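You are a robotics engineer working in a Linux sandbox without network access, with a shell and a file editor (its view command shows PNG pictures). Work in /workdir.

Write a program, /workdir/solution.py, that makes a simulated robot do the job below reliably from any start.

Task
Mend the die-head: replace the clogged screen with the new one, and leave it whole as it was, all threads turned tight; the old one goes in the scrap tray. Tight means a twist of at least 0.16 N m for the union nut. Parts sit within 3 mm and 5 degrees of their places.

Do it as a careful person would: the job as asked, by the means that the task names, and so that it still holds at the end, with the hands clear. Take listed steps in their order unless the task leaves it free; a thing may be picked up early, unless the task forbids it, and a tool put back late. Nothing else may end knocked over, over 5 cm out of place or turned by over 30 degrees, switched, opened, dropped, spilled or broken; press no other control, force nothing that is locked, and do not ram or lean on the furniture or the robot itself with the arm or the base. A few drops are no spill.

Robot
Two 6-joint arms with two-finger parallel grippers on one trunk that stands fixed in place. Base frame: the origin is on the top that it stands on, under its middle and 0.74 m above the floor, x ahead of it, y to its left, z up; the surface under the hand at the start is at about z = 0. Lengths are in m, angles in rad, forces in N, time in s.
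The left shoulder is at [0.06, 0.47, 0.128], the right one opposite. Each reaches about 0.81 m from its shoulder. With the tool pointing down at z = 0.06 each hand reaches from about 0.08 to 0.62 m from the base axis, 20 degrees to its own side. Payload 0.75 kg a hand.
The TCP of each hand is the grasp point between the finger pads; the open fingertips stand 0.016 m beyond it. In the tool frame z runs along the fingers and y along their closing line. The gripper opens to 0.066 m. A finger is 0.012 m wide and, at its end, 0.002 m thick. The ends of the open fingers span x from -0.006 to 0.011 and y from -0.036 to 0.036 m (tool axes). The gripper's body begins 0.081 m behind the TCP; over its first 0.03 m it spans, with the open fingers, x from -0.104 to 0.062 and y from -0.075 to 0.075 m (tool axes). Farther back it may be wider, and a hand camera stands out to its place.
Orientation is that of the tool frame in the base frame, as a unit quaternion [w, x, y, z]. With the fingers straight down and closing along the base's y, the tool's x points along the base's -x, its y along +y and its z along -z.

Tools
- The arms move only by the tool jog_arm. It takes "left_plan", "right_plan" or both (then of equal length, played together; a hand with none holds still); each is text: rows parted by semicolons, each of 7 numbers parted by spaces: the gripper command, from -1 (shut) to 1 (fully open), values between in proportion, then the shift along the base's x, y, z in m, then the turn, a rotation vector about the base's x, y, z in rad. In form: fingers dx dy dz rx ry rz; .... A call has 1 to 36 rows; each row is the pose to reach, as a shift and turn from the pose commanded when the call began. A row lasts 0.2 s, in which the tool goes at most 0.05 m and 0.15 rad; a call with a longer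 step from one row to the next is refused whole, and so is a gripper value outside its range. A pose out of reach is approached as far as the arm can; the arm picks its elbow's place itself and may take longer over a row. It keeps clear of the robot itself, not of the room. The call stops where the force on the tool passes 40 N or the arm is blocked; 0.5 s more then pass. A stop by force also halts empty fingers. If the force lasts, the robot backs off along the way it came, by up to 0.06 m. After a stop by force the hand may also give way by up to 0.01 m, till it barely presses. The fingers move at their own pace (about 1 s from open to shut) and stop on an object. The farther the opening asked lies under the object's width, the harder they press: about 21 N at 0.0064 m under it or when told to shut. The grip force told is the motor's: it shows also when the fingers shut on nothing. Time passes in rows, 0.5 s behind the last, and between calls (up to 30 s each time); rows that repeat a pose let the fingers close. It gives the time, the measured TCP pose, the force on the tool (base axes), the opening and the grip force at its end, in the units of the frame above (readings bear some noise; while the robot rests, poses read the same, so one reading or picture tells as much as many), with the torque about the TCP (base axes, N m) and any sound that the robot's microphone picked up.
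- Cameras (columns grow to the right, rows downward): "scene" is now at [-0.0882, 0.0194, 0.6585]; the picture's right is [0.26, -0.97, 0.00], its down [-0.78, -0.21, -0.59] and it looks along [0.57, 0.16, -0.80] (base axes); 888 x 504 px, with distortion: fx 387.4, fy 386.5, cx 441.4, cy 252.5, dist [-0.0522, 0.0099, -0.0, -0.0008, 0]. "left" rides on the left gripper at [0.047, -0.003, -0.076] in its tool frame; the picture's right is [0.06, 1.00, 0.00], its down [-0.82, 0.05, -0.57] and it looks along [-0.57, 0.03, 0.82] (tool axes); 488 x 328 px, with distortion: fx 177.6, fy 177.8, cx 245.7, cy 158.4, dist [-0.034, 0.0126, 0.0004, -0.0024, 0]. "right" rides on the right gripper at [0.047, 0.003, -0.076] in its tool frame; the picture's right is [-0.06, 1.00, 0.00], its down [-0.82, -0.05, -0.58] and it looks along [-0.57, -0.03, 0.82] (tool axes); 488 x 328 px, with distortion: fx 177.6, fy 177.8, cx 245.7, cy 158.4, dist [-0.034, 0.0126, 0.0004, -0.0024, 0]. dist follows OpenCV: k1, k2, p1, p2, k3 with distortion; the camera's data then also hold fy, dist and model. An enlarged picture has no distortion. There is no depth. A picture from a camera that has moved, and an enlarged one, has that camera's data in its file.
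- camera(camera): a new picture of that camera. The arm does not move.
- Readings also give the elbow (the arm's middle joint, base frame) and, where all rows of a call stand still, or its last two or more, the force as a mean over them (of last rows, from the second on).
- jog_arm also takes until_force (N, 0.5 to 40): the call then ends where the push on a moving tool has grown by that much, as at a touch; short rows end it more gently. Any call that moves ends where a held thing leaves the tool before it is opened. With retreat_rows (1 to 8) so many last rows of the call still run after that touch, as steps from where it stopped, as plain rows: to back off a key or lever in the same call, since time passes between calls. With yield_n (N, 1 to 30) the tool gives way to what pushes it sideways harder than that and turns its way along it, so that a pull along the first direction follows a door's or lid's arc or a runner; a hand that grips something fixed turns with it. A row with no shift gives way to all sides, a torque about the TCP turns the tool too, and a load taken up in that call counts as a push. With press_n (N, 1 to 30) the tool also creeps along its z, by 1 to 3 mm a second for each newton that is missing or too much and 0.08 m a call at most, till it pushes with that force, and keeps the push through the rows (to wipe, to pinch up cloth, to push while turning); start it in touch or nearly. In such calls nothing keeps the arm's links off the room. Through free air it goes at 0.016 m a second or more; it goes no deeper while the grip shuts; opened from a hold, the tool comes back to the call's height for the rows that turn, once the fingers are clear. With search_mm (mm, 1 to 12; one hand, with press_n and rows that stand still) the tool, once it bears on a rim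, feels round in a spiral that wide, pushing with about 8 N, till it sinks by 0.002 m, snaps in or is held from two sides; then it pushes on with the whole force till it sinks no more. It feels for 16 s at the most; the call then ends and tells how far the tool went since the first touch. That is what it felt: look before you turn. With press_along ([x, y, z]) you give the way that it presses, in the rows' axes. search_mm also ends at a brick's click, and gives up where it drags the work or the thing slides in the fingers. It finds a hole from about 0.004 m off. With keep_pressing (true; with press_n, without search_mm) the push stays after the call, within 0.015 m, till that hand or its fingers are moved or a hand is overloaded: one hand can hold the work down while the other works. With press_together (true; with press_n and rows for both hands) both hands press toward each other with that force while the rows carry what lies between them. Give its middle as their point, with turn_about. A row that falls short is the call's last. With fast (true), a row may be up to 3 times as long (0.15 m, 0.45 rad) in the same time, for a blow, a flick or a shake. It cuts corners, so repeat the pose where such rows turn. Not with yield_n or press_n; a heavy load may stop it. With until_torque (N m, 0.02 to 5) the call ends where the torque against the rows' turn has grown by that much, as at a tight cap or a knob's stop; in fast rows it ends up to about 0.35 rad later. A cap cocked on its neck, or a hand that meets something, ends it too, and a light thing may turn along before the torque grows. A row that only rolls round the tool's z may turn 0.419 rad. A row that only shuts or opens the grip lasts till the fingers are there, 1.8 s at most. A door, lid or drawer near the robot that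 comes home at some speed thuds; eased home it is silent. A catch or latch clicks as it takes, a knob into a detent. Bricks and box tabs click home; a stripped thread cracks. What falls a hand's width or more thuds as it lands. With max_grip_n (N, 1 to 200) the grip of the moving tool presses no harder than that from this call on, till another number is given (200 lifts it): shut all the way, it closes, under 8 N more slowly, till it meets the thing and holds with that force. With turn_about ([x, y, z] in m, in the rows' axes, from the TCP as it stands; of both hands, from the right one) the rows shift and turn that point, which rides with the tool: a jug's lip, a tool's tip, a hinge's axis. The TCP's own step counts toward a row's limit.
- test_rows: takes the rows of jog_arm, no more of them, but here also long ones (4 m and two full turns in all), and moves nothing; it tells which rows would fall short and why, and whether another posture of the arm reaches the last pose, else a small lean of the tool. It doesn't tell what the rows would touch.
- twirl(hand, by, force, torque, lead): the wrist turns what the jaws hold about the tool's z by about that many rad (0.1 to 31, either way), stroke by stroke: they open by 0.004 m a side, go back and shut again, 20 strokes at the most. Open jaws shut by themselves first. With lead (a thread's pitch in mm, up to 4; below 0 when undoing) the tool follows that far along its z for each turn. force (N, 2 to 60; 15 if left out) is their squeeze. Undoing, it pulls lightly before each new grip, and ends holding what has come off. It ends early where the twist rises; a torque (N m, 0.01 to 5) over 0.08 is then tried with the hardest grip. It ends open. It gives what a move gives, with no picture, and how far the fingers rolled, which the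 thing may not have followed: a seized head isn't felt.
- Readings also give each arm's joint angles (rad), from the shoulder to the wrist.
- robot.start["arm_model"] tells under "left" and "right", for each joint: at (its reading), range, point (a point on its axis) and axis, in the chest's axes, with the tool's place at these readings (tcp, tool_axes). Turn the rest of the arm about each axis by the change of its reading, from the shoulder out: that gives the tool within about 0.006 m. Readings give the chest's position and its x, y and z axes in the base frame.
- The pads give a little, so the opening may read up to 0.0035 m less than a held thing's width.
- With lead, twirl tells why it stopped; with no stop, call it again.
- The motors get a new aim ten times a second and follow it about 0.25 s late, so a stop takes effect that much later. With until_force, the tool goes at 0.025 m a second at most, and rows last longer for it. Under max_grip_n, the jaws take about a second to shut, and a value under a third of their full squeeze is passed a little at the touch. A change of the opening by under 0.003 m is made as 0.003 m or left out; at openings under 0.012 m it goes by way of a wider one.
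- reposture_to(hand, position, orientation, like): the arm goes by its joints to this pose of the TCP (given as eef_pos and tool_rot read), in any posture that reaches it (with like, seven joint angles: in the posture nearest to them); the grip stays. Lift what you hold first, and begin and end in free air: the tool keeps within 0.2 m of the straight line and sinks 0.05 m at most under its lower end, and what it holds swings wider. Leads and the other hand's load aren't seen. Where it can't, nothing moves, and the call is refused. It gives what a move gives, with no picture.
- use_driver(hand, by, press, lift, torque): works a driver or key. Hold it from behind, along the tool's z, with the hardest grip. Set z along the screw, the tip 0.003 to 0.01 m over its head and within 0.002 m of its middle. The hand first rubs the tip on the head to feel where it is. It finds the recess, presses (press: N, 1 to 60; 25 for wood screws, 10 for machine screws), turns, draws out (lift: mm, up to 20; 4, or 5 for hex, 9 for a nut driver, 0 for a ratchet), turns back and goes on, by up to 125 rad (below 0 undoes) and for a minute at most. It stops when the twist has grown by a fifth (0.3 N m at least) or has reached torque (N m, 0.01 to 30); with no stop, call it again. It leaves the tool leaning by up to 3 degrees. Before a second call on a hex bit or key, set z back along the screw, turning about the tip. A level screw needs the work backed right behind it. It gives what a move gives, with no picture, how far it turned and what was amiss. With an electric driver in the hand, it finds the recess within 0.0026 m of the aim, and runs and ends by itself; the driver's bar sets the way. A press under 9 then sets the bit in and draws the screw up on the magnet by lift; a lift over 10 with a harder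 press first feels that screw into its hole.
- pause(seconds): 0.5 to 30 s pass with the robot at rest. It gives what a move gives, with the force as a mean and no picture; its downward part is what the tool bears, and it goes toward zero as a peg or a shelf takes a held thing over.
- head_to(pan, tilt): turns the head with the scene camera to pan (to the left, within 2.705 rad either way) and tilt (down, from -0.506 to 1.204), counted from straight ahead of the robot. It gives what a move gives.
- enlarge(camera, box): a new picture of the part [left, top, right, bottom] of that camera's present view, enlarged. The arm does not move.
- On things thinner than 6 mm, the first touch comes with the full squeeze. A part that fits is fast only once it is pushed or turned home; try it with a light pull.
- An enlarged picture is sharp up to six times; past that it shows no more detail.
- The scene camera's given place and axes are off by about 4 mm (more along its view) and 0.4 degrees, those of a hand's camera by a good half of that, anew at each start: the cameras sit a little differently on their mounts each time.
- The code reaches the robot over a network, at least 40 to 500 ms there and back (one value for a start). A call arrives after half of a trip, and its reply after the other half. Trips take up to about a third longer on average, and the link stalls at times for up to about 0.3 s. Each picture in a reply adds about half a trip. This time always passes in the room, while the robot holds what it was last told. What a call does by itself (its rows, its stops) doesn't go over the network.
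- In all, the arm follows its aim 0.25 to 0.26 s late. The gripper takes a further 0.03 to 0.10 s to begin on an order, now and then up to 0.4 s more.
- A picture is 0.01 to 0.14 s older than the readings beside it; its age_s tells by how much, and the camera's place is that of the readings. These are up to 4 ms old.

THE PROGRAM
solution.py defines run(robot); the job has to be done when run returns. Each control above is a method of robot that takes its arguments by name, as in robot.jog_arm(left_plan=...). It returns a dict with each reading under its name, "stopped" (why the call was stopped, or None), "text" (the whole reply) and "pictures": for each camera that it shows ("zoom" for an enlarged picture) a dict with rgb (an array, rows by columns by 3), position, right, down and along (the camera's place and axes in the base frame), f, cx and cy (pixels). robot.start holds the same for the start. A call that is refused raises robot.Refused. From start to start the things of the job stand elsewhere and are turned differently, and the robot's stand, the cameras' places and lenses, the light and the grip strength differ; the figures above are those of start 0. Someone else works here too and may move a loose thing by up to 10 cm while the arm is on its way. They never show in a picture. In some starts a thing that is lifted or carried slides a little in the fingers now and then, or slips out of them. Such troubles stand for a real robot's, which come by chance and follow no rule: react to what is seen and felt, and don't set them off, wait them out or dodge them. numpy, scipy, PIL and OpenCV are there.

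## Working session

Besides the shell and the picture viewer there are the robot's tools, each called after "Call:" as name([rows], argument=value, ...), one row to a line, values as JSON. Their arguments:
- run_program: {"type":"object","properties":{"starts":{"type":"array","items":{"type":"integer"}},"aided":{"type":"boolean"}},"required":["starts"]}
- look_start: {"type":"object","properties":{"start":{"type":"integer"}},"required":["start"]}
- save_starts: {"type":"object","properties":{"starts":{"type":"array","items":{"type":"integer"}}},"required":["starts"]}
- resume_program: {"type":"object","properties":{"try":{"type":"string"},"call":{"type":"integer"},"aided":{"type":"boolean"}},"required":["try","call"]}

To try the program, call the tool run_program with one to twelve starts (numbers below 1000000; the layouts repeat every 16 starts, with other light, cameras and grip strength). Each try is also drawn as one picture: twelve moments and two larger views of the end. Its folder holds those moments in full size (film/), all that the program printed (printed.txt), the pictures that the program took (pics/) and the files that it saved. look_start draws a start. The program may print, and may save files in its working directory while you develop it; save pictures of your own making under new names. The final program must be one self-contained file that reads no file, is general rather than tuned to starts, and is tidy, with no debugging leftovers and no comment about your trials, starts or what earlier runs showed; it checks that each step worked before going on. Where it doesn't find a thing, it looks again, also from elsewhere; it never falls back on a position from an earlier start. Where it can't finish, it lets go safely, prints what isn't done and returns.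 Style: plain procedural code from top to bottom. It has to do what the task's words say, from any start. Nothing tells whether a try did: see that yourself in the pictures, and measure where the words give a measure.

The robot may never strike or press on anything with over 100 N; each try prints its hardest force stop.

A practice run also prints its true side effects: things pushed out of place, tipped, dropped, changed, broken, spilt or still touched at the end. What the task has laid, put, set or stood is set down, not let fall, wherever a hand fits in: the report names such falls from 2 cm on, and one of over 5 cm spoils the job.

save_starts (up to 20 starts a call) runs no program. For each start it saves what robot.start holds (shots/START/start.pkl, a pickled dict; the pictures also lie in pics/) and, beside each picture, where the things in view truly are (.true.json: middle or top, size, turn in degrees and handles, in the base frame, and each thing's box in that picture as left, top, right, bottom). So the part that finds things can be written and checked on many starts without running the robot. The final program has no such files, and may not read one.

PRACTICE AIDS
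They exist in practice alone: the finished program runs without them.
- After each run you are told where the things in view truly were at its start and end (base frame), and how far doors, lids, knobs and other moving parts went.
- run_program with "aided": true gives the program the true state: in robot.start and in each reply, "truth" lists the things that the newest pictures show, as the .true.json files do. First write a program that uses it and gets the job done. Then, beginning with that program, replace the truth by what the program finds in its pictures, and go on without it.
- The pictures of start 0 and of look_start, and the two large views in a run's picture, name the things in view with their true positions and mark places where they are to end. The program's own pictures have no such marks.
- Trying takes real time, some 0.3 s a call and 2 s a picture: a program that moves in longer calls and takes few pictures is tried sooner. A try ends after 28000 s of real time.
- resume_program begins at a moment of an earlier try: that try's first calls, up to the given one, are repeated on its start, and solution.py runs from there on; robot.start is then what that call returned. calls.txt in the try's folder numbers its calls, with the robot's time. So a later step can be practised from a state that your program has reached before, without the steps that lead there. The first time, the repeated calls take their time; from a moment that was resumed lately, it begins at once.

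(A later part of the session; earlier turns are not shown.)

```bash
cd /workdir && cat src/g_scene.py src/g_sight.py
```

```text
# ---------------------------------------------------------------- looking over the table

def scene_view(bench, pan, tilt):
    """Turn the head and take the scene camera's view."""
    bench.robot.head_to(pan=pan, tilt=tilt)
    picture = bench.robot.camera(camera="scene")["pictures"]["scene"]
    dev_scene(picture)  # DEV
    bench.last_view = make_view(picture, np.array(picture["position"]), camera_axes(picture))
    return bench.last_view


def scene_close_up(bench, about):
    """An enlarged part of the scene camera's view, about a place."""
    size = np.array(bench.last_view.usable.shape[::-1])
    middle = np.clip(project(bench.last_view, about), size / 6, size * 5 / 6)
    box = np.r_[middle - size / 6, middle + size / 6].round().astype(int).tolist()
    picture = bench.robot.enlarge(camera="scene", box=box)["pictures"]["zoom"]
    dev_scene(picture)  # DEV
    return make_view(picture, np.array(picture["position"]), camera_axes(picture))


def table_grid(step):
    xs, ys = (np.arange(low, high, step) for low, high in WORK_AREA.T)
    return np.stack(np.meshgrid(xs, ys, [0.0]), -1).reshape(-1, 3)


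def hue_masks(view):
    logs = np.log(view.rgb + 8)
    warm = sample(logs, project(view, table_grid(0.02))[None])[0]
    wood = np.median(warm[(warm[:, 0] > warm[:, 1] - 0.03) & (warm[:, 1] > warm[:, 2] + 0.1)], axis=0)
    hue = (logs - wood)[..., [0, 2]] - (logs - wood)[..., [1]] * [1, 0.92]
    nearest = np.argmin([norm((hue - each) * [1, 2]) for each in HUES.values()], axis=0)
    masks = {name: (nearest == index) & (view.usable > 0) for index, name in enumerate(HUES)}
    masks["paper"] &= logs[..., 1] > wood[1] - 0.6
    masks["wood"] &= logs[..., 1] > wood[1] - 1.0
    return {name: mask.astype(np.uint8) for name, mask in masks.items()}


def patches(mask):
    """The borders of a mask's patches, the largest first."""
    mask = cv2.morphologyEx(mask, cv2.MORPH_OPEN, np.ones((3, 3)))
    borders = cv2.findContours(mask, cv2.RETR_EXTERNAL, cv2.CHAIN_APPROX_NONE)[0]
    return [border[:, 0] for border in sorted(borders, key=cv2.contourArea, reverse=True)]


def find_leaflet(view, paper, wood):
    """Points on the leaflet, found by laying its silhouette over what is paper."""
    worth = cv2.resize(paper - wood.astype(np.float32), None, fx=0.25, fy=0.25, interpolation=cv2.INTER_AREA)

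    def placed(corners, guess):
        return corners @ turn(guess[2] * UP).T + np.r_[guess[:2], 0]

    def covered(guess):
        cover = np.zeros(worth.shape, np.uint8)
        for face in project(view, placed(np.array([LEAFLET_FOOT, LEAFLET_BOARD]), guess)):
            cv2.fillConvexPoly(cover, (4 * np.clip(face, -9000, 9000) - 6).astype(np.int32), 1, shift=4)
        return worth[cover > 0].sum()

    def climb(guess):
        for step in (0.08, 0.04, 0.04, 0.02, 0.02, 0.02, 0.01, 0.01, 0.01, 0.005, 0.005):
            moves = np.diag([step, step, 3 * step])
            guess = max([guess, *(guess + moves), *(guess - moves)], key=covered)
        return guess

    pixels = np.argwhere(worth > 0.9)[:, ::-1] * 4
    if len(pixels) < 60:
        return np.zeros((0, 3))
    middle = np.median(on_level(view, pixels, 0.02), axis=0)[:2]
    best = max((climb(np.r_[middle, yaw]) for yaw in np.arange(12) * np.pi / 6), key=covered)
    board = placed(LEAFLET_BOARD, best)
    points = np.linspace(np.linspace(board[0], board[1], 17), np.linspace(board[3], board[2], 17), 13)
    return np.vstack([*points, placed(LEAFLET_FOOT, best)])


def find_slab(view, mask, slab):
    """The pose of the stand or of a tray, from the patches of its hue."""
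    guesses = []
    for border in patches(mask)[:6]:
        middle, size, angle = cv2.minAreaRect(on_level(view, border, SLAB_HEIGHT / 2)[:, :2].astype(np.float32))
        if 0.08 < max(size) < 0.3:
            guesses += [(np.r_[middle, 0], turn(np.radians(angle + more) * UP)) for more in (0, 90)]
    pose, support = best_fit(view, slab.outline, guesses, [0.03, 0.03, 0.02, 1e-4, 1e-4, 0.3], 0.02)
    dbg("scene", slab.name, pose and pose[0] * 1000, round(support, 2))  # DEV
    return (on_level(view, project(view, pose[0]), 0), pose[1]) if support > 0.65 else None


def survey(bench, view):
    """Find the stand, the trays, the leaflet and the bare table in a view. Tells whether all were there."""
    masks = hue_masks(view)
    table = np.zeros_like(view.usable)
    for border in patches(masks["wood"])[:1]:
        hull = cv2.convexHull(border)[:, 0]
        cv2.fillConvexPoly(table, hull, 1)
        bench.table = on_level(view, hull, 0)[:, :2].clip(*WORK_AREA).astype(np.float32)
    cv2.fillConvexPoly(table, hull_of(view, np.vstack([post[:3] + post[3] * spokes(12) for post in MAST])), 0)
    bench.leaflet = find_leaflet(view, masks["paper"] & table, masks["wood"])
    if len(bench.leaflet):
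        cv2.fillConvexPoly(table, hull_of(view, bench.leaflet), 0)
    bare = cv2.morphologyEx((masks["wood"] | masks["paper"]) & table, cv2.MORPH_CLOSE, np.ones((9, 9)))
    grid = table_grid(0.015)
    about = project(view, grid[:, None] + 0.035 * np.vstack([spokes(8), [0, 0, 0]]))
    bench.bare = grid[sample(bare, about, cv2.INTER_NEAREST).all(1)]
    for slab in bench.slabs:
        pose = find_slab(view, masks[slab.hue] & table, slab)
        if pose is None:
            return False
        note_slab(bench, slab, *pose)
    return True


def past_the_parts(bench, view):
    """The view with the parts masked out whose places are known."""
    bodies = [rims(part.shape, (part.place, part.axes)) for part in standing(bench) if not part.astray]
    return without(view, [points for points in bodies if ((points - view.eye) @ view.axes[:, 2]).min() > 0.02])


def changes(bench):
    """The places on the table that look otherwise than at first, and where no part is known to be."""
    view, first = past_the_parts(bench, scene_view(bench, *bench.gaze)), bench.first_view
    swing = view.lens @ view.axes.T @ first.axes @ np.linalg.inv(first.lens)
    before = cv2.warpPerspective(first.tones, swing, view.usable.shape[::-1], borderMode=cv2.BORDER_REPLICATE)
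    before *= np.median(view.tones / before, axis=(0, 1))
    changed = (norm(view.tones - before) > 1.0).astype(np.uint8) & view.usable
    borders = patches(cv2.morphologyEx(changed, cv2.MORPH_CLOSE, np.ones((3, 3))))
    places = [on_level(view, border.mean(0), SLAB_HEIGHT) for border in borders if cv2.contourArea(border) > 25]
    dbg("changes", np.array(places) * 1000, [cv2.contourArea(b) for b in borders])  # DEV
    return [place for place, depth in zip(places, inland(bench, places)) if depth > -0.01]


def spot_part(bench, part, about):
    """Where the scene camera sees a loose part standing, at a place or within a hand's length of it, if it does."""
    view, slack = scene_close_up(bench, about), [0.005, 0.005, 1e-4, 0.01, 0.01, 1e-4]
    for radius in (0.025, 0.125):
        places = likely_places(view, part.outline, (np.r_[about[:2], TRAY_FLOOR], LEVEL), radius, 0.0015, 12)
        fits = [fit_outline(view, part.outline, (place, LEVEL), slack, 0.004) for place in places]
        pose, worth = likeliest(bench, view, part, fits)
        dbg("spot", part.name, about * 1000, radius, pose and pose[0] * 1000, round(worth, 2))  # DEV
        if worth > 0.45:
            return on_level(view, project(view, pose[0]), ground(bench, pose[0]))
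    return None


def glance(bench):
    """Check on the parts that wait on the table, and note where any has been moved to. Gives those that are amiss."""
    amiss = []
    for part in loose(bench):
        if part is not bench.current:
            place = spot_part(bench, part, part.place)
            if place is None or norm(place - part.place) > 0.025:
                part.place = part.place if place is None else place
                amiss.append(part)
    return amiss


# ---------------------------------------------------------------- looking with a hand's camera

def look(arm, box=CLOSE_UP):
    """A view in the tool frame."""
    if box is None:
        picture = arm.robot.camera(camera=arm.hand)["pictures"][arm.hand]
    else:
        picture = arm.robot.enlarge(camera=arm.hand, box=box)["pictures"]["zoom"]
    dev_look(arm, picture)  # DEV
    return make_view(picture, arm.eye, arm.eye_axes)


def past_the_hand(arm, view):
    """The view in the base frame, with the fingers and what they hold masked out."""
    bodies = [rims(arm.held.shape, arm.hold)] if arm.held else []
    for side in (-1, 1):
        rays = finger_corners(arm, side) - view.eye
        rays /= rays @ view.axes[:, 2:]
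        rays[[0, -1]] += 8 * (rays[[0, -1]] - rays[[1, -2]])
        bodies.append(view.eye + rays)
    view = without(view, bodies)
    view.eye, view.axes = from_tool(arm, (view.eye, view.axes))
    return view


def sight_fingers(arm):
    """Find where the camera truly sits from the fingers in its picture, against another background if need be."""
    rows, (place, axes) = finger_outline(arm), tool_pose(arm)
    guesses = [(np.array([x, y, 0]), LEVEL) for x in (-0.005, 0, 0.005) for y in (-0.005, 0, 0.005)]
    for next_roll in (0.8, -0.8, 0):
        pose, support = best_fit(look(arm), lambda _: rows, guesses, [0.01] * 3 + [1e-5] * 3, 0.08)
        dbg("fingers", arm.hand, pose[0] * 1000, round(support, 2))  # DEV
        if support > 0.6:
            arm.eye = arm.eye - pose[0]
            return
        move(arm, [(place, turn(next_roll * UP) @ axes)])


def level_by(arm, pose, height):
    """Correct the hand's tilt and height by a thing that stands flat at a known height. Gives the thing's pose."""
    seen, waist = to_tool(arm, pose), turn(heading_to(arm, arm.read_place) * UP)
    arm.twist = turn_between(turn(righting(pose[1][:, 2]) @ waist) @ turn(arm.twist), LEVEL)
    arm.rise += height - from_tool(arm, seen)[0][2]
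    arm.doubt = max(0.005, arm.doubt / 3)
    return from_tool(arm, seen)


def sight_slab(bench, arm, view, slab, radius=0.015):
    """Find the stand or a tray near where it was last seen. Tells whether it was there."""
    view = past_the_parts(bench, past_the_hand(arm, view))
    places = [slab.place, *likely_places(view, slab.outline, (slab.place, slab.axes), radius, 0.004, 3)]
    slack = [0.02, 0.02, 0.005, arm.doubt, arm.doubt, 0.1]
    pose, support = best_fit(view, slab.outline, [(place, slab.axes) for place in places], slack, 0.06)
    if support < 0.65:
        dbg("no slab", slab.name, support)  # DEV
        return False
    note_slab(bench, slab, *level_by(arm, pose, 0))
    dbg("  slab", slab.name, slab.place * 1000, "rise %.1f" % (arm.rise * 1000), np.degrees(arm.twist), round(support, 2))  # DEV
    return True


def tint_match(bench, view, part, pose):
    """From 0 to 1, how far what is seen at a pose is tinted like this part, and not like another or like the stand."""
    cover = cv2.fillConvexPoly(np.zeros_like(view.usable), hull_of(view, rims(part.shape, pose)), 1) & view.usable
    if not cover.any():
        return 0.0
    red, green, blue = np.log(view.rgb[cover > 0] + 8).T
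    light = np.log(np.percentile(view.rgb[view.usable > 0].max(1), 75) + 8)
    tint = np.array([np.percentile(red - blue, 70), np.median(green) - light])
    like_another = min(norm(tint - other.tint) for other in bench.parts) < norm(tint - part.tint) - 0.3
    teal = np.mean(green - red > 0.25)
    return np.clip(1.15 - 1.5 * teal, 0.4, 0.75 if like_another else 1)


def likeliest(bench, view, part, fits):
    """The fit that is most likely this part, and its worth. It should be well borne out, where the part
    can rest, unlike what is around it, and of the part's tint. The part's own seat is likelier than elsewhere."""
    best, most = None, 0.0
    for pose, support in sorted(fits, key=lambda fit: -fit[1]):
        if support > max(0.35, 0.75 * most) and can_rest(bench, part, pose):
            worth = support * stands_out(view, rims(part.shape, pose)) ** 0.7 * tint_match(bench, view, part, pose)
            worth *= 1 + 0.35 * np.clip(2 - norm(pose[0] - seat_of(bench, part)) / 0.003, 0, 1)
            if worth > 1.05 * most:
                best, most = pose, worth
    return best, most


def rummage(bench, view, part, about, steps):
    """The best fit of a part that rests near a place, tilted any way, tried in so many steps to a half turn."""
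    tilts = [tilt * spokes(max(1, round(2 * steps * np.sin(tilt)))) for tilt in np.linspace(0, np.pi, steps + 1)]
    slack, fits = [0.003] * 3 + [0.1, 0.1, 1e-4], []
    for axes in turn(np.vstack(tilts)):
        foot = about - part.shape.waist * axes[:, 2] * FLAT + sink(part.shape, axes) * UP
        for place in likely_places(view, part.outline, (foot, axes), 0.02, 0.002, 2):
            fits.append(fit_outline(view, part.outline, (place, axes), slack, 0.025))
    fits.sort(key=lambda fit: -fit[1])
    fits += [fit_outline(view, part.outline, pose, slack, 0.015) for pose, _ in fits[:8]]
    pose, support = likeliest(bench, view, part, fits)  # DEV
    dbg("rummage", part.name, about * 1000, pose and (pose[0] * 1000, np.round(pose[1][:, 2] * 100)), round(support, 2))  # DEV
    return pose, support  # DEV
    return likeliest(bench, view, part, fits)


def note_part(bench, arm, part, pose):
    """Note where a part is. One that rests on the table shows the hand's true height, and upright its tilt, too."""
    lowest = min(rims(part.shape, pose), key=lambda point: point[2])
    float_height = lowest[2] - ground(bench, pose[0] if is_upright(part.axes) else lowest)
    if part.mounted or abs(float_height) > 0.01 + 0.1 * arm.doubt:
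        part.place, part.axes = pose
    elif is_upright(part.axes):
        part.place, part.axes = level_by(arm, pose, ground(bench, pose[0]))
    else:
        arm.rise -= float_height
        part.place, part.axes = pose[0] - float_height * UP, pose[1]


def sight_part(bench, arm, view, part, radius=0.01):
    """Find a part near where it was last seen, and standing as it did. Tells whether it was there."""
    if part.mounted and not sight_slab(bench, arm, view, bench.stand, radius):
        return False
    view, flat = past_the_hand(arm, view), is_upright(part.axes) and not part.mounted
    if part.mounted and is_upright(part.axes):
        guesses = [(part.place + rise * UP, LEVEL) for rise in (0, -0.002, 0.002, 0.005)]
    else:
        places = likely_places(view, part.outline, (part.place, part.axes), radius, 0.0015, 8)
        guesses = [(place, part.axes) for place in places]
    slack = [0.005] * 3 + [arm.doubt if flat else 0.03] * 2 + [1e-4]
    fits = [fit_outline(view, part.outline, guess, slack, 0.02) for guess in guesses]
    pose, worth = likeliest(bench, view, part, fits)
    if worth < 0.22 or (worth < 0.38 and norm(pose[0] - part.place) > 0.01):
        dbg("no part", part.name, worth)  # DEV
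        return False
    note_part(bench, arm, part, pose)
    dbg("  part", part.name, part.place * 1000, np.degrees(part.axes[:2, 2]), "rise %.1f" % (arm.rise * 1000), np.degrees(arm.twist), round(worth, 2))  # DEV
    return True


def sight_held(arm, view):
    """Find how the held part sits between the fingers, in which it may have slid or swung."""
    foot, axes = arm.hold
    nearby = (0, -0.1, 0.1), (0, 0.004), 0.55
    anywhere = np.arange(-0.9, 1, 0.1), (0, 0.004, 0.008, 0.012), 0.35
    for swings, slides, enough in (nearby, anywhere):
        guesses = [(PINCH + turn([0, swing, 0]) @ (foot - PINCH - slide * axes[:, 2]), turn([0, swing, 0]) @ axes)
                   for swing in swings for slide in slides]
        pose, support = best_fit(view, arm.held.outline, guesses, [0.005] * 3 + [0.06, 0.06, 1e-4], 0.025)
        dbg("  held", pose[0] * 1000, np.degrees(pose[1][:2, 2]), round(support, 2), arm.opening)  # DEV
        if support > enough:
            arm.hold = pose
            return
    raise Mishap(f"the {arm.held.name} is not seen in the hand")
```

```bash
cd /workdir && cat src/h_plan.py
```

```text
# ---------------------------------------------------------------- finding room

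def grip_pose(arm, spot, lean=0.0, roll=0.0):
    """The tool's pose with the fingertips at a spot."""
    axes = pointing_down(heading_to(arm, spot) - roll, lean)
    return spot - axes @ PINCH, axes


def carry_pose(arm, foot, roll=0.0):
    """The tool's pose with the held part at a place, and as upright as the hand can lean to make it."""
    axes = pointing_down(heading_to(arm, foot) - roll)
    swing = righting(axes @ arm.hold[1][:, 2])
    axes = turn(swing * UTMOST_LEAN / max(UTMOST_LEAN, norm(swing))) @ axes
    return foot - axes @ arm.hold[0] + sink(arm.held.shape, axes @ arm.hold[1]) * UP, axes


def posts_on(bench, but=None):
    parts = [np.r_[part.place[:2], 0.06, 0.08] if part.astray else np.r_[summit(part), part.shape.radius]
             for part in standing(bench) if part is not but]
    boss = [np.r_[bench.stand.place + height * UP, radius] for radius, height in BOSS]
    return np.vstack([MAST, np.pad(bench.leaflet, [(0, 0), (0, 1)]), *boss, *parts])


def room(arm, posts, pose):
    """How far the arm and what it holds are from the posts, or, if that is less, how far the arm is
    from being stretched out, folded up or straight at the wrist."""
    place, axes = pose
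    wrist = place - HAND_LENGTH * axes[:, 2]
    span = wrist - arm.shoulder
    hinge = np.cross(UP, span) / norm(span[:2])
    elbow = arm.shoulder + span / 2 + np.cross(span, hinge) * np.sqrt(max(0, LINK ** 2 / (span @ span) - 0.25))
    bend = np.cross(wrist - elbow, axes[:, 2]) @ hinge / LINK
    links = np.linspace(elbow, wrist, 9), np.linspace(elbow, arm.shoulder, 6)
    middles = np.vstack([place + HAND_BALLS[:, :3] @ axes.T, *links])
    radii = np.r_[HAND_BALLS[:, 3], 0.055, [0.035] * 14]
    if arm.held:
        rim = rims(arm.held.shape, (place + axes @ arm.hold[0], axes @ arm.hold[1]))[::2]
        middles, radii = np.vstack([middles, rim]), np.r_[radii, np.zeros(len(rim))]
    beside, above = cdist(middles[:, :2], posts[:, :2]) - posts[:, 3], middles[:, 2:] - posts[:, 2]
    gap = (np.hypot(beside.clip(0), above.clip(0)).min(1) - radii).min()
    from_base = min(norm((place - arm.shoulder)[:2]) - 0.045 * abs(axes[:, 0] @ hinge), norm(span[:2])) - 0.14
    return min(gap, from_base, 2 * LINK - norm(span), 0.1 * (bend - 0.1))


def needed_heights(arm, posts, poses, enough):
    """The heights to which the poses have to be raised, in one hump, to have enough room."""
    heights = []
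    for place, axes in poses:
        rooms = [room(arm, posts, (place, axes))]
        while rooms[-1] < enough - 0.001 and len(rooms) < 30:
            rooms.append(room(arm, posts, (place + 0.007 * len(rooms) * UP, axes)))
        heights.append(place[2] + 0.007 * np.argmax(rooms - 0.0001 * np.arange(len(rooms))))
    return np.minimum(np.maximum.accumulate(heights), np.maximum.accumulate(heights[::-1])[::-1])


def plan_route(bench, arm, goal):
    """Poses that lead to a goal. A part is carried low, above the table, and round things rather than over them."""
    start, posts = tool_pose(arm), np.vstack([posts_on(bench), TABLE])
    count = 2 + int(max(norm(goal[0] - start[0]) / 0.016, norm(turn_between(goal[1], start[1])) / 0.11))
    poses = arc(arm, start, goal, count)[:-1]
    if arm.held:
        poses = [(np.r_[place[:2], min(start[0][2], goal[0][2])], axes) for place, axes in poses]
    enough = np.clip(min(room(arm, posts, start), room(arm, posts, goal)), 0.017, MARGIN)
    aside = np.cross(UP, goal[0] - start[0]) / max(0.2, norm((goal[0] - start[0])[:2]))
    bulge = np.outer(np.sin(np.pi * np.arange(1, count) / count), aside)
    ramps = 0.018 * abs(np.subtract.outer(np.arange(1, count), np.arange(count + 1)))
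    routes = []
    for bow in (0, -0.04, 0.04, -0.08, 0.08, -0.12, 0.12, -0.16, 0.16) if arm.held else (0, -0.06, 0.06):
        route = [(place + bow * out, axes) for (place, axes), out in zip(poses, bulge)]
        heights = (np.r_[start[0][2], needed_heights(arm, posts, route, enough), goal[0][2]] - ramps).max(1)
        route = [(np.r_[place[:2], height], axes) for (place, axes), height in zip(route, heights)]
        least = min(enough, *(room(arm, posts, pose) for pose in route))
        edge = inland(bench, [place for place, _ in route]).min(initial=0.08) if arm.held else 0
        routes.append((least - 0.15 * heights.mean() - 0.2 * bow ** 2 + 0.05 * edge, route))
        routes[-1] += ("bow %.2f top %.0f room %.0f edge %.0f" % (bow, heights.max() * 1000, least * 1000, edge * 1000),)  # DEV
    dbg("travel", arm.hand, goal[0] * 1000, max(routes, key=lambda route: route[0])[2])  # DEV
    return max(routes, key=lambda route: route[0])[1] + [goal]


def ease(arm, posts, shape, foot, roll=0.0):
    """For each of the leans, how easily a part is taken or left at a place."""
    posts = posts[norm(posts[:, :2] - foot[:2]) > 0.02]
    heights = (shape.grip_height, max(shape.height + HOVER, shape.grip_height + shape.overlap + 0.015))
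    rooms = [[room(arm, posts, grip_pose(arm, foot + height * UP, lean, roll)) for height in heights] for lean in LEANS]
    return np.min(rooms, axis=1).clip(None, 0.04) - 0.02 * LEANS - 0.008 * abs(roll)


def rim_rise(bench, spot, axes, width):
    """How far the fingertips have to stay above a spot, to shut without meeting a tray's rim or the stand's edge."""
    tip, reach = spot + np.outer([-0.007, 0, 0.007], np.cross(UP, axes[:, 1])), (width / 2 + 0.013) * axes[:, 1]
    sweep = np.linspace(tip - reach, tip + reach, 21)
    if min(abs(beyond_edge(slab, sweep) + TRAY_WALL / 2).min() for slab in bench.slabs) > TRAY_WALL:
        return 0.0
    return max(0.0, SLAB_HEIGHT + 0.0025 + 0.005 * norm(axes[:2, 2]) - spot[2])


def pinch_height(bench, arm, part, lean, roll):
    """How far above its foot to take an upright part: low down, unless the fingers have to stay above a rim."""
    spot, axes = part.place + part.shape.grip_height * UP, pointing_down(heading_to(arm, part.place) - roll, lean)
    return part.shape.grip_height + rim_rise(bench, spot, axes, part.shape.grip_width)


def ease_of_taking(bench, arm, part):
    """For each of the leans, how easily a part is taken where it stands, and with which roll."""
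    posts, rolls = posts_on(bench), np.linspace(-1.5, 1.5, 11)
    over_rim = [pinch_height(bench, arm, part, 0, roll) > part.shape.grip_height for roll in rolls]
    table = np.array([ease(arm, posts, part.shape, part.place, roll) for roll in rolls])
    table -= np.outer(over_rim, 0.02 + 0.05 * LEANS)
    return table.max(0), rolls[table.argmax(0)]


def ease_of_leaving(bench, arm, part, spots):
    """For each of the spots and leans, how easily a part is left there."""
    posts = posts_on(bench, part)
    return np.array([ease(arm, posts, part.shape, spot) for spot in spots]).reshape(-1, len(LEANS))


def away_from_parts(bench, part, spots):
    for other in standing(bench):
        if other is not part:
            spots = spots[norm((spots - other.place)[:, :2]) > 0.11]
    return spots


def table_spots(bench, part):
    """Free places on the bare table."""
    spots = bench.bare[norm(bench.bare - bench.stand.place) > 0.15]
    for slab in bench.slabs:
        spots = spots[beyond_edge(slab, spots) > 0.042]
    for arm in bench.arms:
        spots = spots[norm((spots - arm.shoulder)[:, :2]) > 0.22]
    return away_from_parts(bench, part, spots)


def parking_spots(bench, part):
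    """Free places for the left arm, if possible left of the stand and well within reach. First come those near the
    stand, far from the table's edge and the arm's base, and in another direction than the parts parked already."""
    spots = table_spots(bench, part)
    seen = (spots - bench.left.shoulder) * FLAT @ turn(heading_to(bench.left, bench.stand.place) * UP)
    handy = (norm(seen) < 0.45) & (seen[:, 1] > 0.12) & (spots[:, 0] > 0.1)
    chosen = handy if handy.any() else norm(seen) < 0.58
    spots, lanes = spots[chosen], spots[chosen] - bench.stand.place
    cost = norm(lanes) - 2 * inland(bench, spots).clip(None, 0.1) - 2 * norm(seen[chosen]).clip(None, 0.25)
    for other in loose(bench):
        if other is not part:
            lane = (other.place - bench.stand.place) * FLAT
            cost -= 2 * (norm(np.cross(lanes, lane)) / np.maximum(norm(lanes), norm(lane))).clip(None, 0.06)
    return spots[np.argsort(cost)[:120]]


def scrap_spots(bench, part):
    """Places in the scrap tray, the middle first."""
    inside = np.array(list(product(np.linspace(-0.038, 0.038, 7), np.linspace(-0.058, 0.058, 9), [TRAY_FLOOR])))
    return away_from_parts(bench, part, bench.scrap.place + inside[np.argsort(norm(inside))] @ bench.scrap.axes.T)


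def seat_spots(bench, part):
    return np.array([seat_of(bench, part)])


def best_way(bench, arm, part, spots, limits=1.0):
    """The easiest way for an arm to take a part and leave it at one of the spots, the earlier the better."""
    if not len(spots):
        return SimpleNamespace(ease=-1.0)
    taking, rolls = ease_of_taking(bench, arm, part)
    leaving = np.minimum(ease_of_leaving(bench, arm, part, spots).T, limits)
    table = np.minimum(leaving, taking[:, None])
    lean, spot = np.unravel_index((table + 0.3 * leaving - np.linspace(0, 0.005, len(spots))).argmax(), table.shape)
    return SimpleNamespace(arm=arm, lean=LEANS[lean], roll=rolls[lean], spot=spots[spot],
                           ease=table[lean, spot], direct=True)


def way_to_other_hand(bench, part, spots, goal):
    """The easiest way to leave a part at one of the spots where the other arm can take it."""
    giver, taker = sorted(bench.arms, key=lambda arm: -ease_of_taking(bench, arm, part)[0].max())
    detour = norm(spots - part.place) + norm(spots - goal) - norm(goal - part.place)
    spots = spots[(detour < 0.25) & (norm(spots - giver.shoulder) < 0.72) & (norm(spots - taker.shoulder) < 0.72)]
    way = best_way(bench, giver, part, spots, ease_of_leaving(bench, taker, part, spots).max(1))
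    way.direct = False
    return way


def choose_way(bench, part, spots):
    """How to bring a part to one of the spots, or failing that to the arm that reaches them.

    The arms pass a part to each other over the table, and over the scrap tray's floor only
    where they have no room to meet elsewhere."""
    way = max((best_way(bench, arm, part, spots) for arm in bench.arms), key=lambda way: way.ease)
    if way.ease < 0.008 and len(spots):
        by_table = way_to_other_hand(bench, part, table_spots(bench, part), spots[0])
        by_tray = way_to_other_hand(bench, part, scrap_spots(bench, part), spots[0])
        relay = by_table if by_table.ease > by_tray.ease - 0.012 else by_tray
        way = relay if relay.ease > way.ease + 0.005 else way
    if way.ease < -0.01:
        raise Trouble(f"there is no room to move the {part.name}")
    dbg("way", part.name, way.arm.hand, way.lean, way.roll, way.spot * 1000, "ease %.0f" % (way.ease * 1000), way.direct)  # DEV
    return way


def waist_pose(bench, part, axes):
    """The tool's pose with the fingertips just past a part's middle, or as near to that as rims allow."""
    spot = waist_of(part.shape, (part.place, part.axes)) + 0.002 * axes[:, 2]
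    return spot + rim_rise(bench, spot, axes, 2 * part.shape.radius) * UP - axes @ PINCH, axes


def grip_for_fallen(bench, part):
    """The arm and the tool's axes with which a tilted part is most easily taken and turned towards upright."""
    posts, axis = posts_on(bench, part), part.axes[:, 2]
    posts = posts[norm(posts[:, :2] - part.place[:2]) > 0.02]
    leans, ways = np.linspace(-UTMOST_LEAN, UTMOST_LEAN, 11), []
    for arm, step, lean, cant in product(bench.arms, range(16), leans, (0, -0.2, 0.2, -0.4, 0.4)):
        heading = np.arctan2(axis[1], axis[0]) + step * np.pi / 8
        roll = np.angle(np.exp(1j * (heading + cant * axis[2] - heading_to(arm, part.place))))
        axes = turn(cant * axis) @ pointing_down(heading, lean)
        skew = axes[:, 1] @ axis
        if abs(skew) < 0.2 and abs(roll) < 2 and np.hypot(lean, cant) < UTMOST_LEAN + 0.01:
            place, axes = waist_pose(bench, part, turn(skew * np.cross(axis, axes[:, 1])) @ axes)
            least = min(0.02, *(room(arm, posts, (place + rise * UP, axes)) for rise in (0, 0.06)))
            slant = np.arccos(np.clip(-axes[:, 2] @ axis, -1, 1))
            cost = 0.004 * (abs(roll) + abs(lean) + slant) + 0.02 * abs(cant) + 0.03 * max(0, slant - UTMOST_LEAN) ** 2
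            worth = least + min(0, 6 * least - 0.03) - cost - 2 * (place + axes @ PINCH)[2]
            ways.append(SimpleNamespace(worth=worth, room=least, arm=arm, axes=axes))
    way = max(ways, key=lambda way: way.worth)
    dbg("fallen", part.name, way.arm.hand, "room %.0f" % (way.room * 1000), np.round(way.axes[:, 2] * 100), np.round(way.axes[:, 1] * 100))  # DEV
    if way.room < -0.01:
        raise Trouble(f"there is no room to pick up the {part.name}")
    return way.arm, way.axes


def nearest_spot(bench, arm):
    """The nearest free place on the table where the arm can leave what it holds, and the roll to do it with.

    A part that cannot be stood up in one go is best left where the hand can lean either way to take it again."""
    posts, spots = posts_on(bench), table_spots(bench, arm.held)
    cost = norm(spots - from_tool(arm, arm.hold)[0]) + 0.3 * norm(spots - arm.shoulder)
    cost -= 2 * inland(bench, spots).clip(None, 0.12)
    again = (-0.55, 0.55) if -arm.hold[1][2, 2] < np.cos(UTMOST_LEAN + 0.25) else ()
    for enough, leans in ((MARGIN, again), (0.01, again), (0.01, ())):
        for spot, roll in product(spots[np.argsort(cost)], (0, -0.8, 0.8, -1.5, 1.5)):
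            poses = [grip_pose(arm, spot + arm.held.shape.radius * UP, lean, roll) for lean in leans]
            poses += [carry_pose(arm, spot + rise * UP, roll) for rise in (0, 0.05)]
            if all(room(arm, posts, pose) > enough for pose in poses):
                return spot, roll
    raise Trouble(f"there is no room to put down the {arm.held.name}")
```

```bash
cd /workdir && cat src/i_handle.py
```

```text
# ---------------------------------------------------------------- handling the parts

def travel(bench, arm, goal):
    move(arm, plan_route(bench, arm, goal), free=True)
    if norm(tool_pose(arm)[0] - goal[0]) > 0.025:
        raise Mishap(f"the {arm.hand} hand does not get where it is sent")


def at_rest(arm):
    return norm(tool_pose(arm)[0] - rest_pose(arm)[0]) < 0.03


def withdraw(bench, but=None):
    """Take the arms out of the way and out of the scene camera's view."""
    for arm in bench.arms:
        if arm is not but and not at_rest(arm):
            travel(bench, arm, rest_pose(arm))


def shift_up(arm, by, step):
    place, axes = tool_pose(arm)
    move(arm, [(place + by * UP, axes)], step)


def relax(arm):
    """Stop pressing, pulling and twisting, and leave the weight of what is held to what it stands on."""
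    arm.load = 0.0
    send(arm, line(arm.order, idle_order(arm), 0.01))


def open_for(arm, shape):
    set_fingers(arm, 2 * shape.radius + 0.016)


def grips(arm, width):
    return abs(arm.opening + 0.001 - width) < 0.003


def let_go(arm):
    part, arm.held = arm.held, None
    part.place, part.axes = from_tool(arm, arm.hold)[0], LEVEL
    relax(arm)
    open_for(arm, part.shape)
    shift_up(arm, part.shape.height - part.shape.grip_height + 0.008, 0.008)


def sight_closely(bench, arm, part):
    if not sight_part(bench, arm, look(arm), part) and not sight_part(bench, arm, look(arm, None), part):
        raise Mishap(f"the {part.name} is lost from sight")


def aim_at(bench, arm, part, pose, within):
    """Bring the hand to a pose that goes by the part's place, looking at the part anew after each move."""
    for tries in range(6):
        settle(arm, *pose(), 0.8 * within)
        sight_closely(bench, arm, part)
        miss = pose()[0] - tool_pose(arm)[0]
        dbg("  aim", miss * 1000)  # DEV
        if norm(miss * [1, 1, 0.7]) < within * (1 + tries / 4):
            return
    raise Mishap(f"the hand does not get to the {part.name}")


def hover_over(bench, arm, part, lean, roll):
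    """Bring the open hand over a part and find it there."""
    withdraw(bench, but=arm)
    open_for(arm, part.shape)
    for _ in range(3):
        expected = part.place
        travel(bench, arm, grip_pose(arm, summit(part) + HOVER * UP, lean, roll))
        glance(bench)
        view = look(arm, None)
        if not sight_part(bench, arm, view, part, 0.045) and not sight_part(bench, arm, view, part, 0.12):
            break
        if crowding(bench, part):
            raise Mishap(f"another part stands too near the {part.name}")
        if norm(part.place - expected) < 0.03:
            for slab in bench.slabs:
                if not part.mounted and abs(beyond_edge(slab, part.place)) < 0.06:
                    sight_slab(bench, arm, view, slab, 0.025)
            return
    raise Mishap(f"the {part.name} is not where it was")


def shut_on(arm, part, width):
    arm.held, arm.hold = part, to_tool(arm, (part.place, part.axes))
    set_fingers(arm, 0)
    st(arm, "shut"), tr(part.name)  # DEV
    if not grips(arm, width):
        raise Mishap(f"the {part.name} is badly gripped")
    arm.load = part.shape.weight


def approach(bench, part, spots):
    """Choose a way to move an upright part and bring the hand over it. Choose anew if the closer look calls for it."""
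    for _ in range(3):
        way = choose_way(bench, part, spots(bench, part))
        hover_over(bench, way.arm, part, way.lean, way.roll)
        eases, rolls = ease_of_taking(bench, way.arm, part)
        way.roll = rolls[LEANS == way.lean][0]
        still_free = all(norm((other.place - way.spot)[:2]) > 0.1 for other in loose(bench) if other is not part)
        if still_free and eases[LEANS == way.lean][0] > min(0.005, way.ease - 0.005):
            break
    return way


def take(bench, arm, part, lean, roll):
    """Grip a part that stands upright."""
    aim_at(bench, arm, part, lambda: grip_pose(arm, summit(part) + 0.006 * UP, lean, roll), 0.0025)
    height = pinch_height(bench, arm, part, lean, roll)
    aim_at(bench, arm, part, lambda: grip_pose(arm, part.place + height * UP, lean, roll), 0.0012)
    shut_on(arm, part, part.shape.grip_width)


def take_fallen(bench, part):
    """Grip a part that leans, lies or stands on its head, so that it can be turned up. Gives the arm."""
    arm, axes = grip_for_fallen(bench, part)
    withdraw(bench, but=arm)
    open_for(arm, part.shape)
    travel(bench, arm, (summit(part) + HOVER * UP - axes @ PINCH, axes))
    aim_at(bench, arm, part, lambda: (summit(part) + 0.006 * UP - axes @ PINCH, axes), 0.0025)
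    aim_at(bench, arm, part, lambda: waist_pose(bench, part, axes), 0.0015)
    shut_on(arm, part, 2 * part.shape.radius)
    return arm


def off_axis(bench, arm):
    """Where the held part's foot is from the middle of the stand."""
    view = look(arm)
    sight_held(arm, view)
    if not sight_slab(bench, arm, view, bench.stand) and not sight_slab(bench, arm, look(arm, None), bench.stand, 0.04):
        raise Mishap("the die-head is not where it was")
    dbg("  off axis", (from_tool(arm, arm.hold)[0] - bench.stand.place) * 1000, np.degrees(from_tool(arm, arm.hold)[1][:2, 2])), tr(arm.held.name, "stand")  # DEV
    return from_tool(arm, arm.hold)[0] - bench.stand.place


def hold_on_axis(bench, arm, height, within):
    """Bring the held part's foot to a height on the stand's axis."""
    for tries in range(7):
        settle(arm, *carry_pose(arm, bench.stand.place + height * UP), 0.8 * within)
        if norm((off_axis(bench, arm) - height * UP) * [1, 1, 0.3]) < within * (1 + tries / 6):
            return
    raise Mishap(f"the {arm.held.name} cannot be lined up")


def lift(bench, arm):
    """Lift the held part clear of where it stood."""
    part = arm.held
    if part.mounted:
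        for _ in range(2):
            shift_up(arm, 0.008, 0.002)
            if off_axis(bench, arm)[2] > part.place[2] + 0.002:
                break
        else:
            part.stuck = True
            raise Mishap(f"the {part.name} does not come off")
        for height in np.arange(0.025, part.shape.overlap, 0.025):
            hold_on_axis(bench, arm, part.seat + height, 0.002)
        move(arm, [carry_pose(arm, seat_of(bench, part) + (part.shape.overlap + 0.018) * UP)], 0.006)
        part.mounted = False
    else:
        shift_up(arm, 0.026, 0.006)
    sight_held(arm, look(arm))


def touch_down(arm):
    """Lower the hand until it stays behind its aim: what it holds then stands."""
    least_lag = np.inf
    for _ in range(40):
        lag = arm.read_place[2] - arm.order[0][2]
        dbg("  down %.1f" % (lag * 1000), from_tool(arm, arm.hold)[0] * 1000, arm.reply[arm.hand + "_contact_force"])  # DEV
        if lag > least_lag + 0.0025:
            break
        least_lag = min(lag, least_lag + 0.0003)
        send(arm, line(arm.order, (arm.order[0] - 0.003 * UP, arm.order[1]), 0.002))


def set_down(bench, arm, spot, roll=0.0):
    """Stand the held part on the table or in the scrap tray."""
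    part, in_tray = arm.held, (spot - bench.scrap.place) @ bench.scrap.axes
    travel(bench, arm, carry_pose(arm, spot + 0.026 * UP, roll))
    sight_held(arm, look(arm))
    if beyond_edge(bench.scrap, spot) < 0:
        if not sight_slab(bench, arm, look(arm, None), bench.scrap, 0.04):
            raise Mishap("the scrap tray is not where it was")
        spot = bench.scrap.place + bench.scrap.axes @ in_tray
    move(arm, [carry_pose(arm, spot + height * UP, roll) for height in (0.02, 0.004)], 0.005)
    touch_down(arm)
    part.astray = from_tool(arm, arm.hold)[1][2, 2] < np.cos(0.25)
    let_go(arm)
    if not part.astray:
        sight_closely(bench, arm, part)
    tr(part.name)  # DEV
    shift_up(arm, 0.02, 0.01)


def mount(bench, arm):
    """Put the held part in its place on the stand."""
    part = arm.held
    entry = part.seat + part.shape.overlap
    travel(bench, arm, carry_pose(arm, bench.stand.place + (entry + 0.018) * UP))
    off_axis(bench, arm)
    hold_on_axis(bench, arm, entry + 0.012, 0.0025)
    hold_on_axis(bench, arm, entry + 0.004, 0.0009)
    part.mounted = True
    for height in np.arange(entry - 0.017, part.seat + 0.005, -0.021):
        hold_on_axis(bench, arm, height, 0.0012)
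    move(arm, [carry_pose(arm, seat_of(bench, part) - 0.003 * UP)], 0.002)
    if off_axis(bench, arm)[2] > part.seat + 0.001:
        touch_down(arm)
    let_go(arm)
    sight_closely(bench, arm, part)
    tr(part.name, "stand")  # DEV
    if not is_seated(bench, part):
        raise Mishap(f"the {part.name} does not sit in its place")
    shift_up(arm, 0.02, 0.01)


# ---------------------------------------------------------------- finding a part again

def look_down_on(bench, target, height, roll, box):
    """Point an open hand at a place from a height. Gives the arm, if one gets there, and its view."""
    posts, ways = posts_on(bench), []
    for arm, lean in product(sorted(bench.arms, key=at_rest), (0.25, 0.1, 0.4, 0.55, 0, -0.2, -0.4)):
        place, axes = grip_pose(arm, target, lean, roll)
        ways.append((arm, (place + (height - target[2]) * axes[:, 2] / axes[2, 2], axes)))
    arm, pose = max(ways, key=lambda way: min(room(way[0], posts, way[1]), 0.02))
    if room(arm, posts, pose) < 0.005:
        return None, None
    withdraw(bench, but=arm)
    set_fingers(arm, FULL_OPENING)
    travel(bench, arm, pose)
    view = look(arm, box)
    if beyond_edge(bench.stand, target) < 0.03:
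        sight_slab(bench, arm, view, bench.stand, 0.03)
    return arm, view


def look_closer(bench, part, pose, height, roll, enough):
    """See from close by whether a part lies at a pose, and how. Near the stand, the hand keeps its height."""
    middle, heights = waist_of(part.shape, pose), rims(part.shape, pose)[:, 2]
    if norm((middle - bench.stand.place)[:2]) > 0.08:
        height = max(heights.max(), part.shape.height, 2 * part.shape.radius) + MARGIN
    arm, view = look_down_on(bench, middle, height, roll, CLOSE_UP)
    if arm is None:
        return False
    pose, worth = rummage(bench, past_the_hand(arm, view), part, np.r_[middle[:2], max(0, heights.min())], 12)
    if worth > enough:
        part.place, part.axes = pose
        part.mounted, part.astray = norm((summit(part) - bench.stand.place)[:2]) < 0.02, False
        sight_part(bench, arm, view, part)
    return worth > enough


def inspect(bench, part, about, roll, enough):
    """Look for a part from above a place, and follow up the best leads. Tells whether it was there."""
    at_stand = norm((about - bench.stand.place)[:2]) < 0.09
    seats = np.arange(part.seat, part.seat + part.shape.overlap + 0.004, 0.018) if at_stand else []
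    height = max(seats, default=0) + max(part.shape.height, 2 * part.shape.radius) + HOVER
    arm, view = look_down_on(bench, np.r_[about[:2], part.shape.waist], height, roll, None)
    if arm is None:
        return False
    view = past_the_hand(arm, view)
    free_view = past_the_parts(bench, view)
    places = blobs(free_view, part.shape.radius, np.r_[about[:2], part.shape.radius], 0.1, 4)
    leads = [rummage(bench, free_view, part, np.r_[place[:2], ground(bench, place)], 6) for place in places]
    leads += [rummage(bench, view, part, bench.stand.place + seat * UP, 6) for seat in seats]
    poses = [pose for pose, worth in sorted(leads, key=lambda lead: -lead[1]) if worth > 0.6 * enough]
    return any(look_closer(bench, part, pose, height, roll, enough) for pose in poses[:3])


def looks_to_take(bench, last):
    """Where to look for a part, with which roll of the hand, and how sure to be of it:
    where it was, from several sides, then where the table has changed, then all around."""
    yield from ((last, roll, 0.6) for roll in (0, -1.3, 1.3))
    withdraw(bench)
    changed = sorted(changes(bench), key=lambda place: norm(place - last))[:6]
    yield from ((place, 0, 0.6) for place in changed)
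    around = last + np.vstack([0.04 * spokes(3), 0.14 * spokes(6), 0.26 * spokes(12)])
    for roll in (0, 1.3):
        yield from ((place, roll, 0.47) for place in [last, *changed, *around[inland(bench, around) > 0]])


def find_again(bench, part):
    """Find a part that has been moved or has fallen."""
    last = part.place * FLAT
    part.place, part.mounted, part.astray = None, False, True
    try:
        if not any(inspect(bench, part, *how) for how in looks_to_take(bench, last)):
            raise Trouble(f"the {part.name} cannot be found")
    finally:
        if part.place is None:
            part.place = last


def bring(bench, part, spots):
    """Bring a part to one of the spots that a function gives: stood up first and passed from arm to arm if need be."""
    for _ in range(10):
        bench.current = part
        if part.astray:
            find_again(bench, part)
        if crowding(bench, part):
            bring(bench, crowding(bench, part)[-1], parking_spots)
            continue
        if not is_upright(part.axes):
            arm = take_fallen(bench, part)
            lift(bench, arm)
            set_down(bench, arm, *nearest_spot(bench, arm))
            part.astray = True
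            continue
        way = approach(bench, part, spots)
        take(bench, way.arm, part, way.lean, way.roll)
        lift(bench, way.arm)
        dev_drop(bench, way.arm)  # DEV
        if way.direct and spots is seat_spots:
            mount(bench, way.arm)
        else:
            set_down(bench, way.arm, way.spot)
        if way.direct and not part.astray:
            return
    raise Trouble(f"the {part.name} cannot be brought to its place")
```

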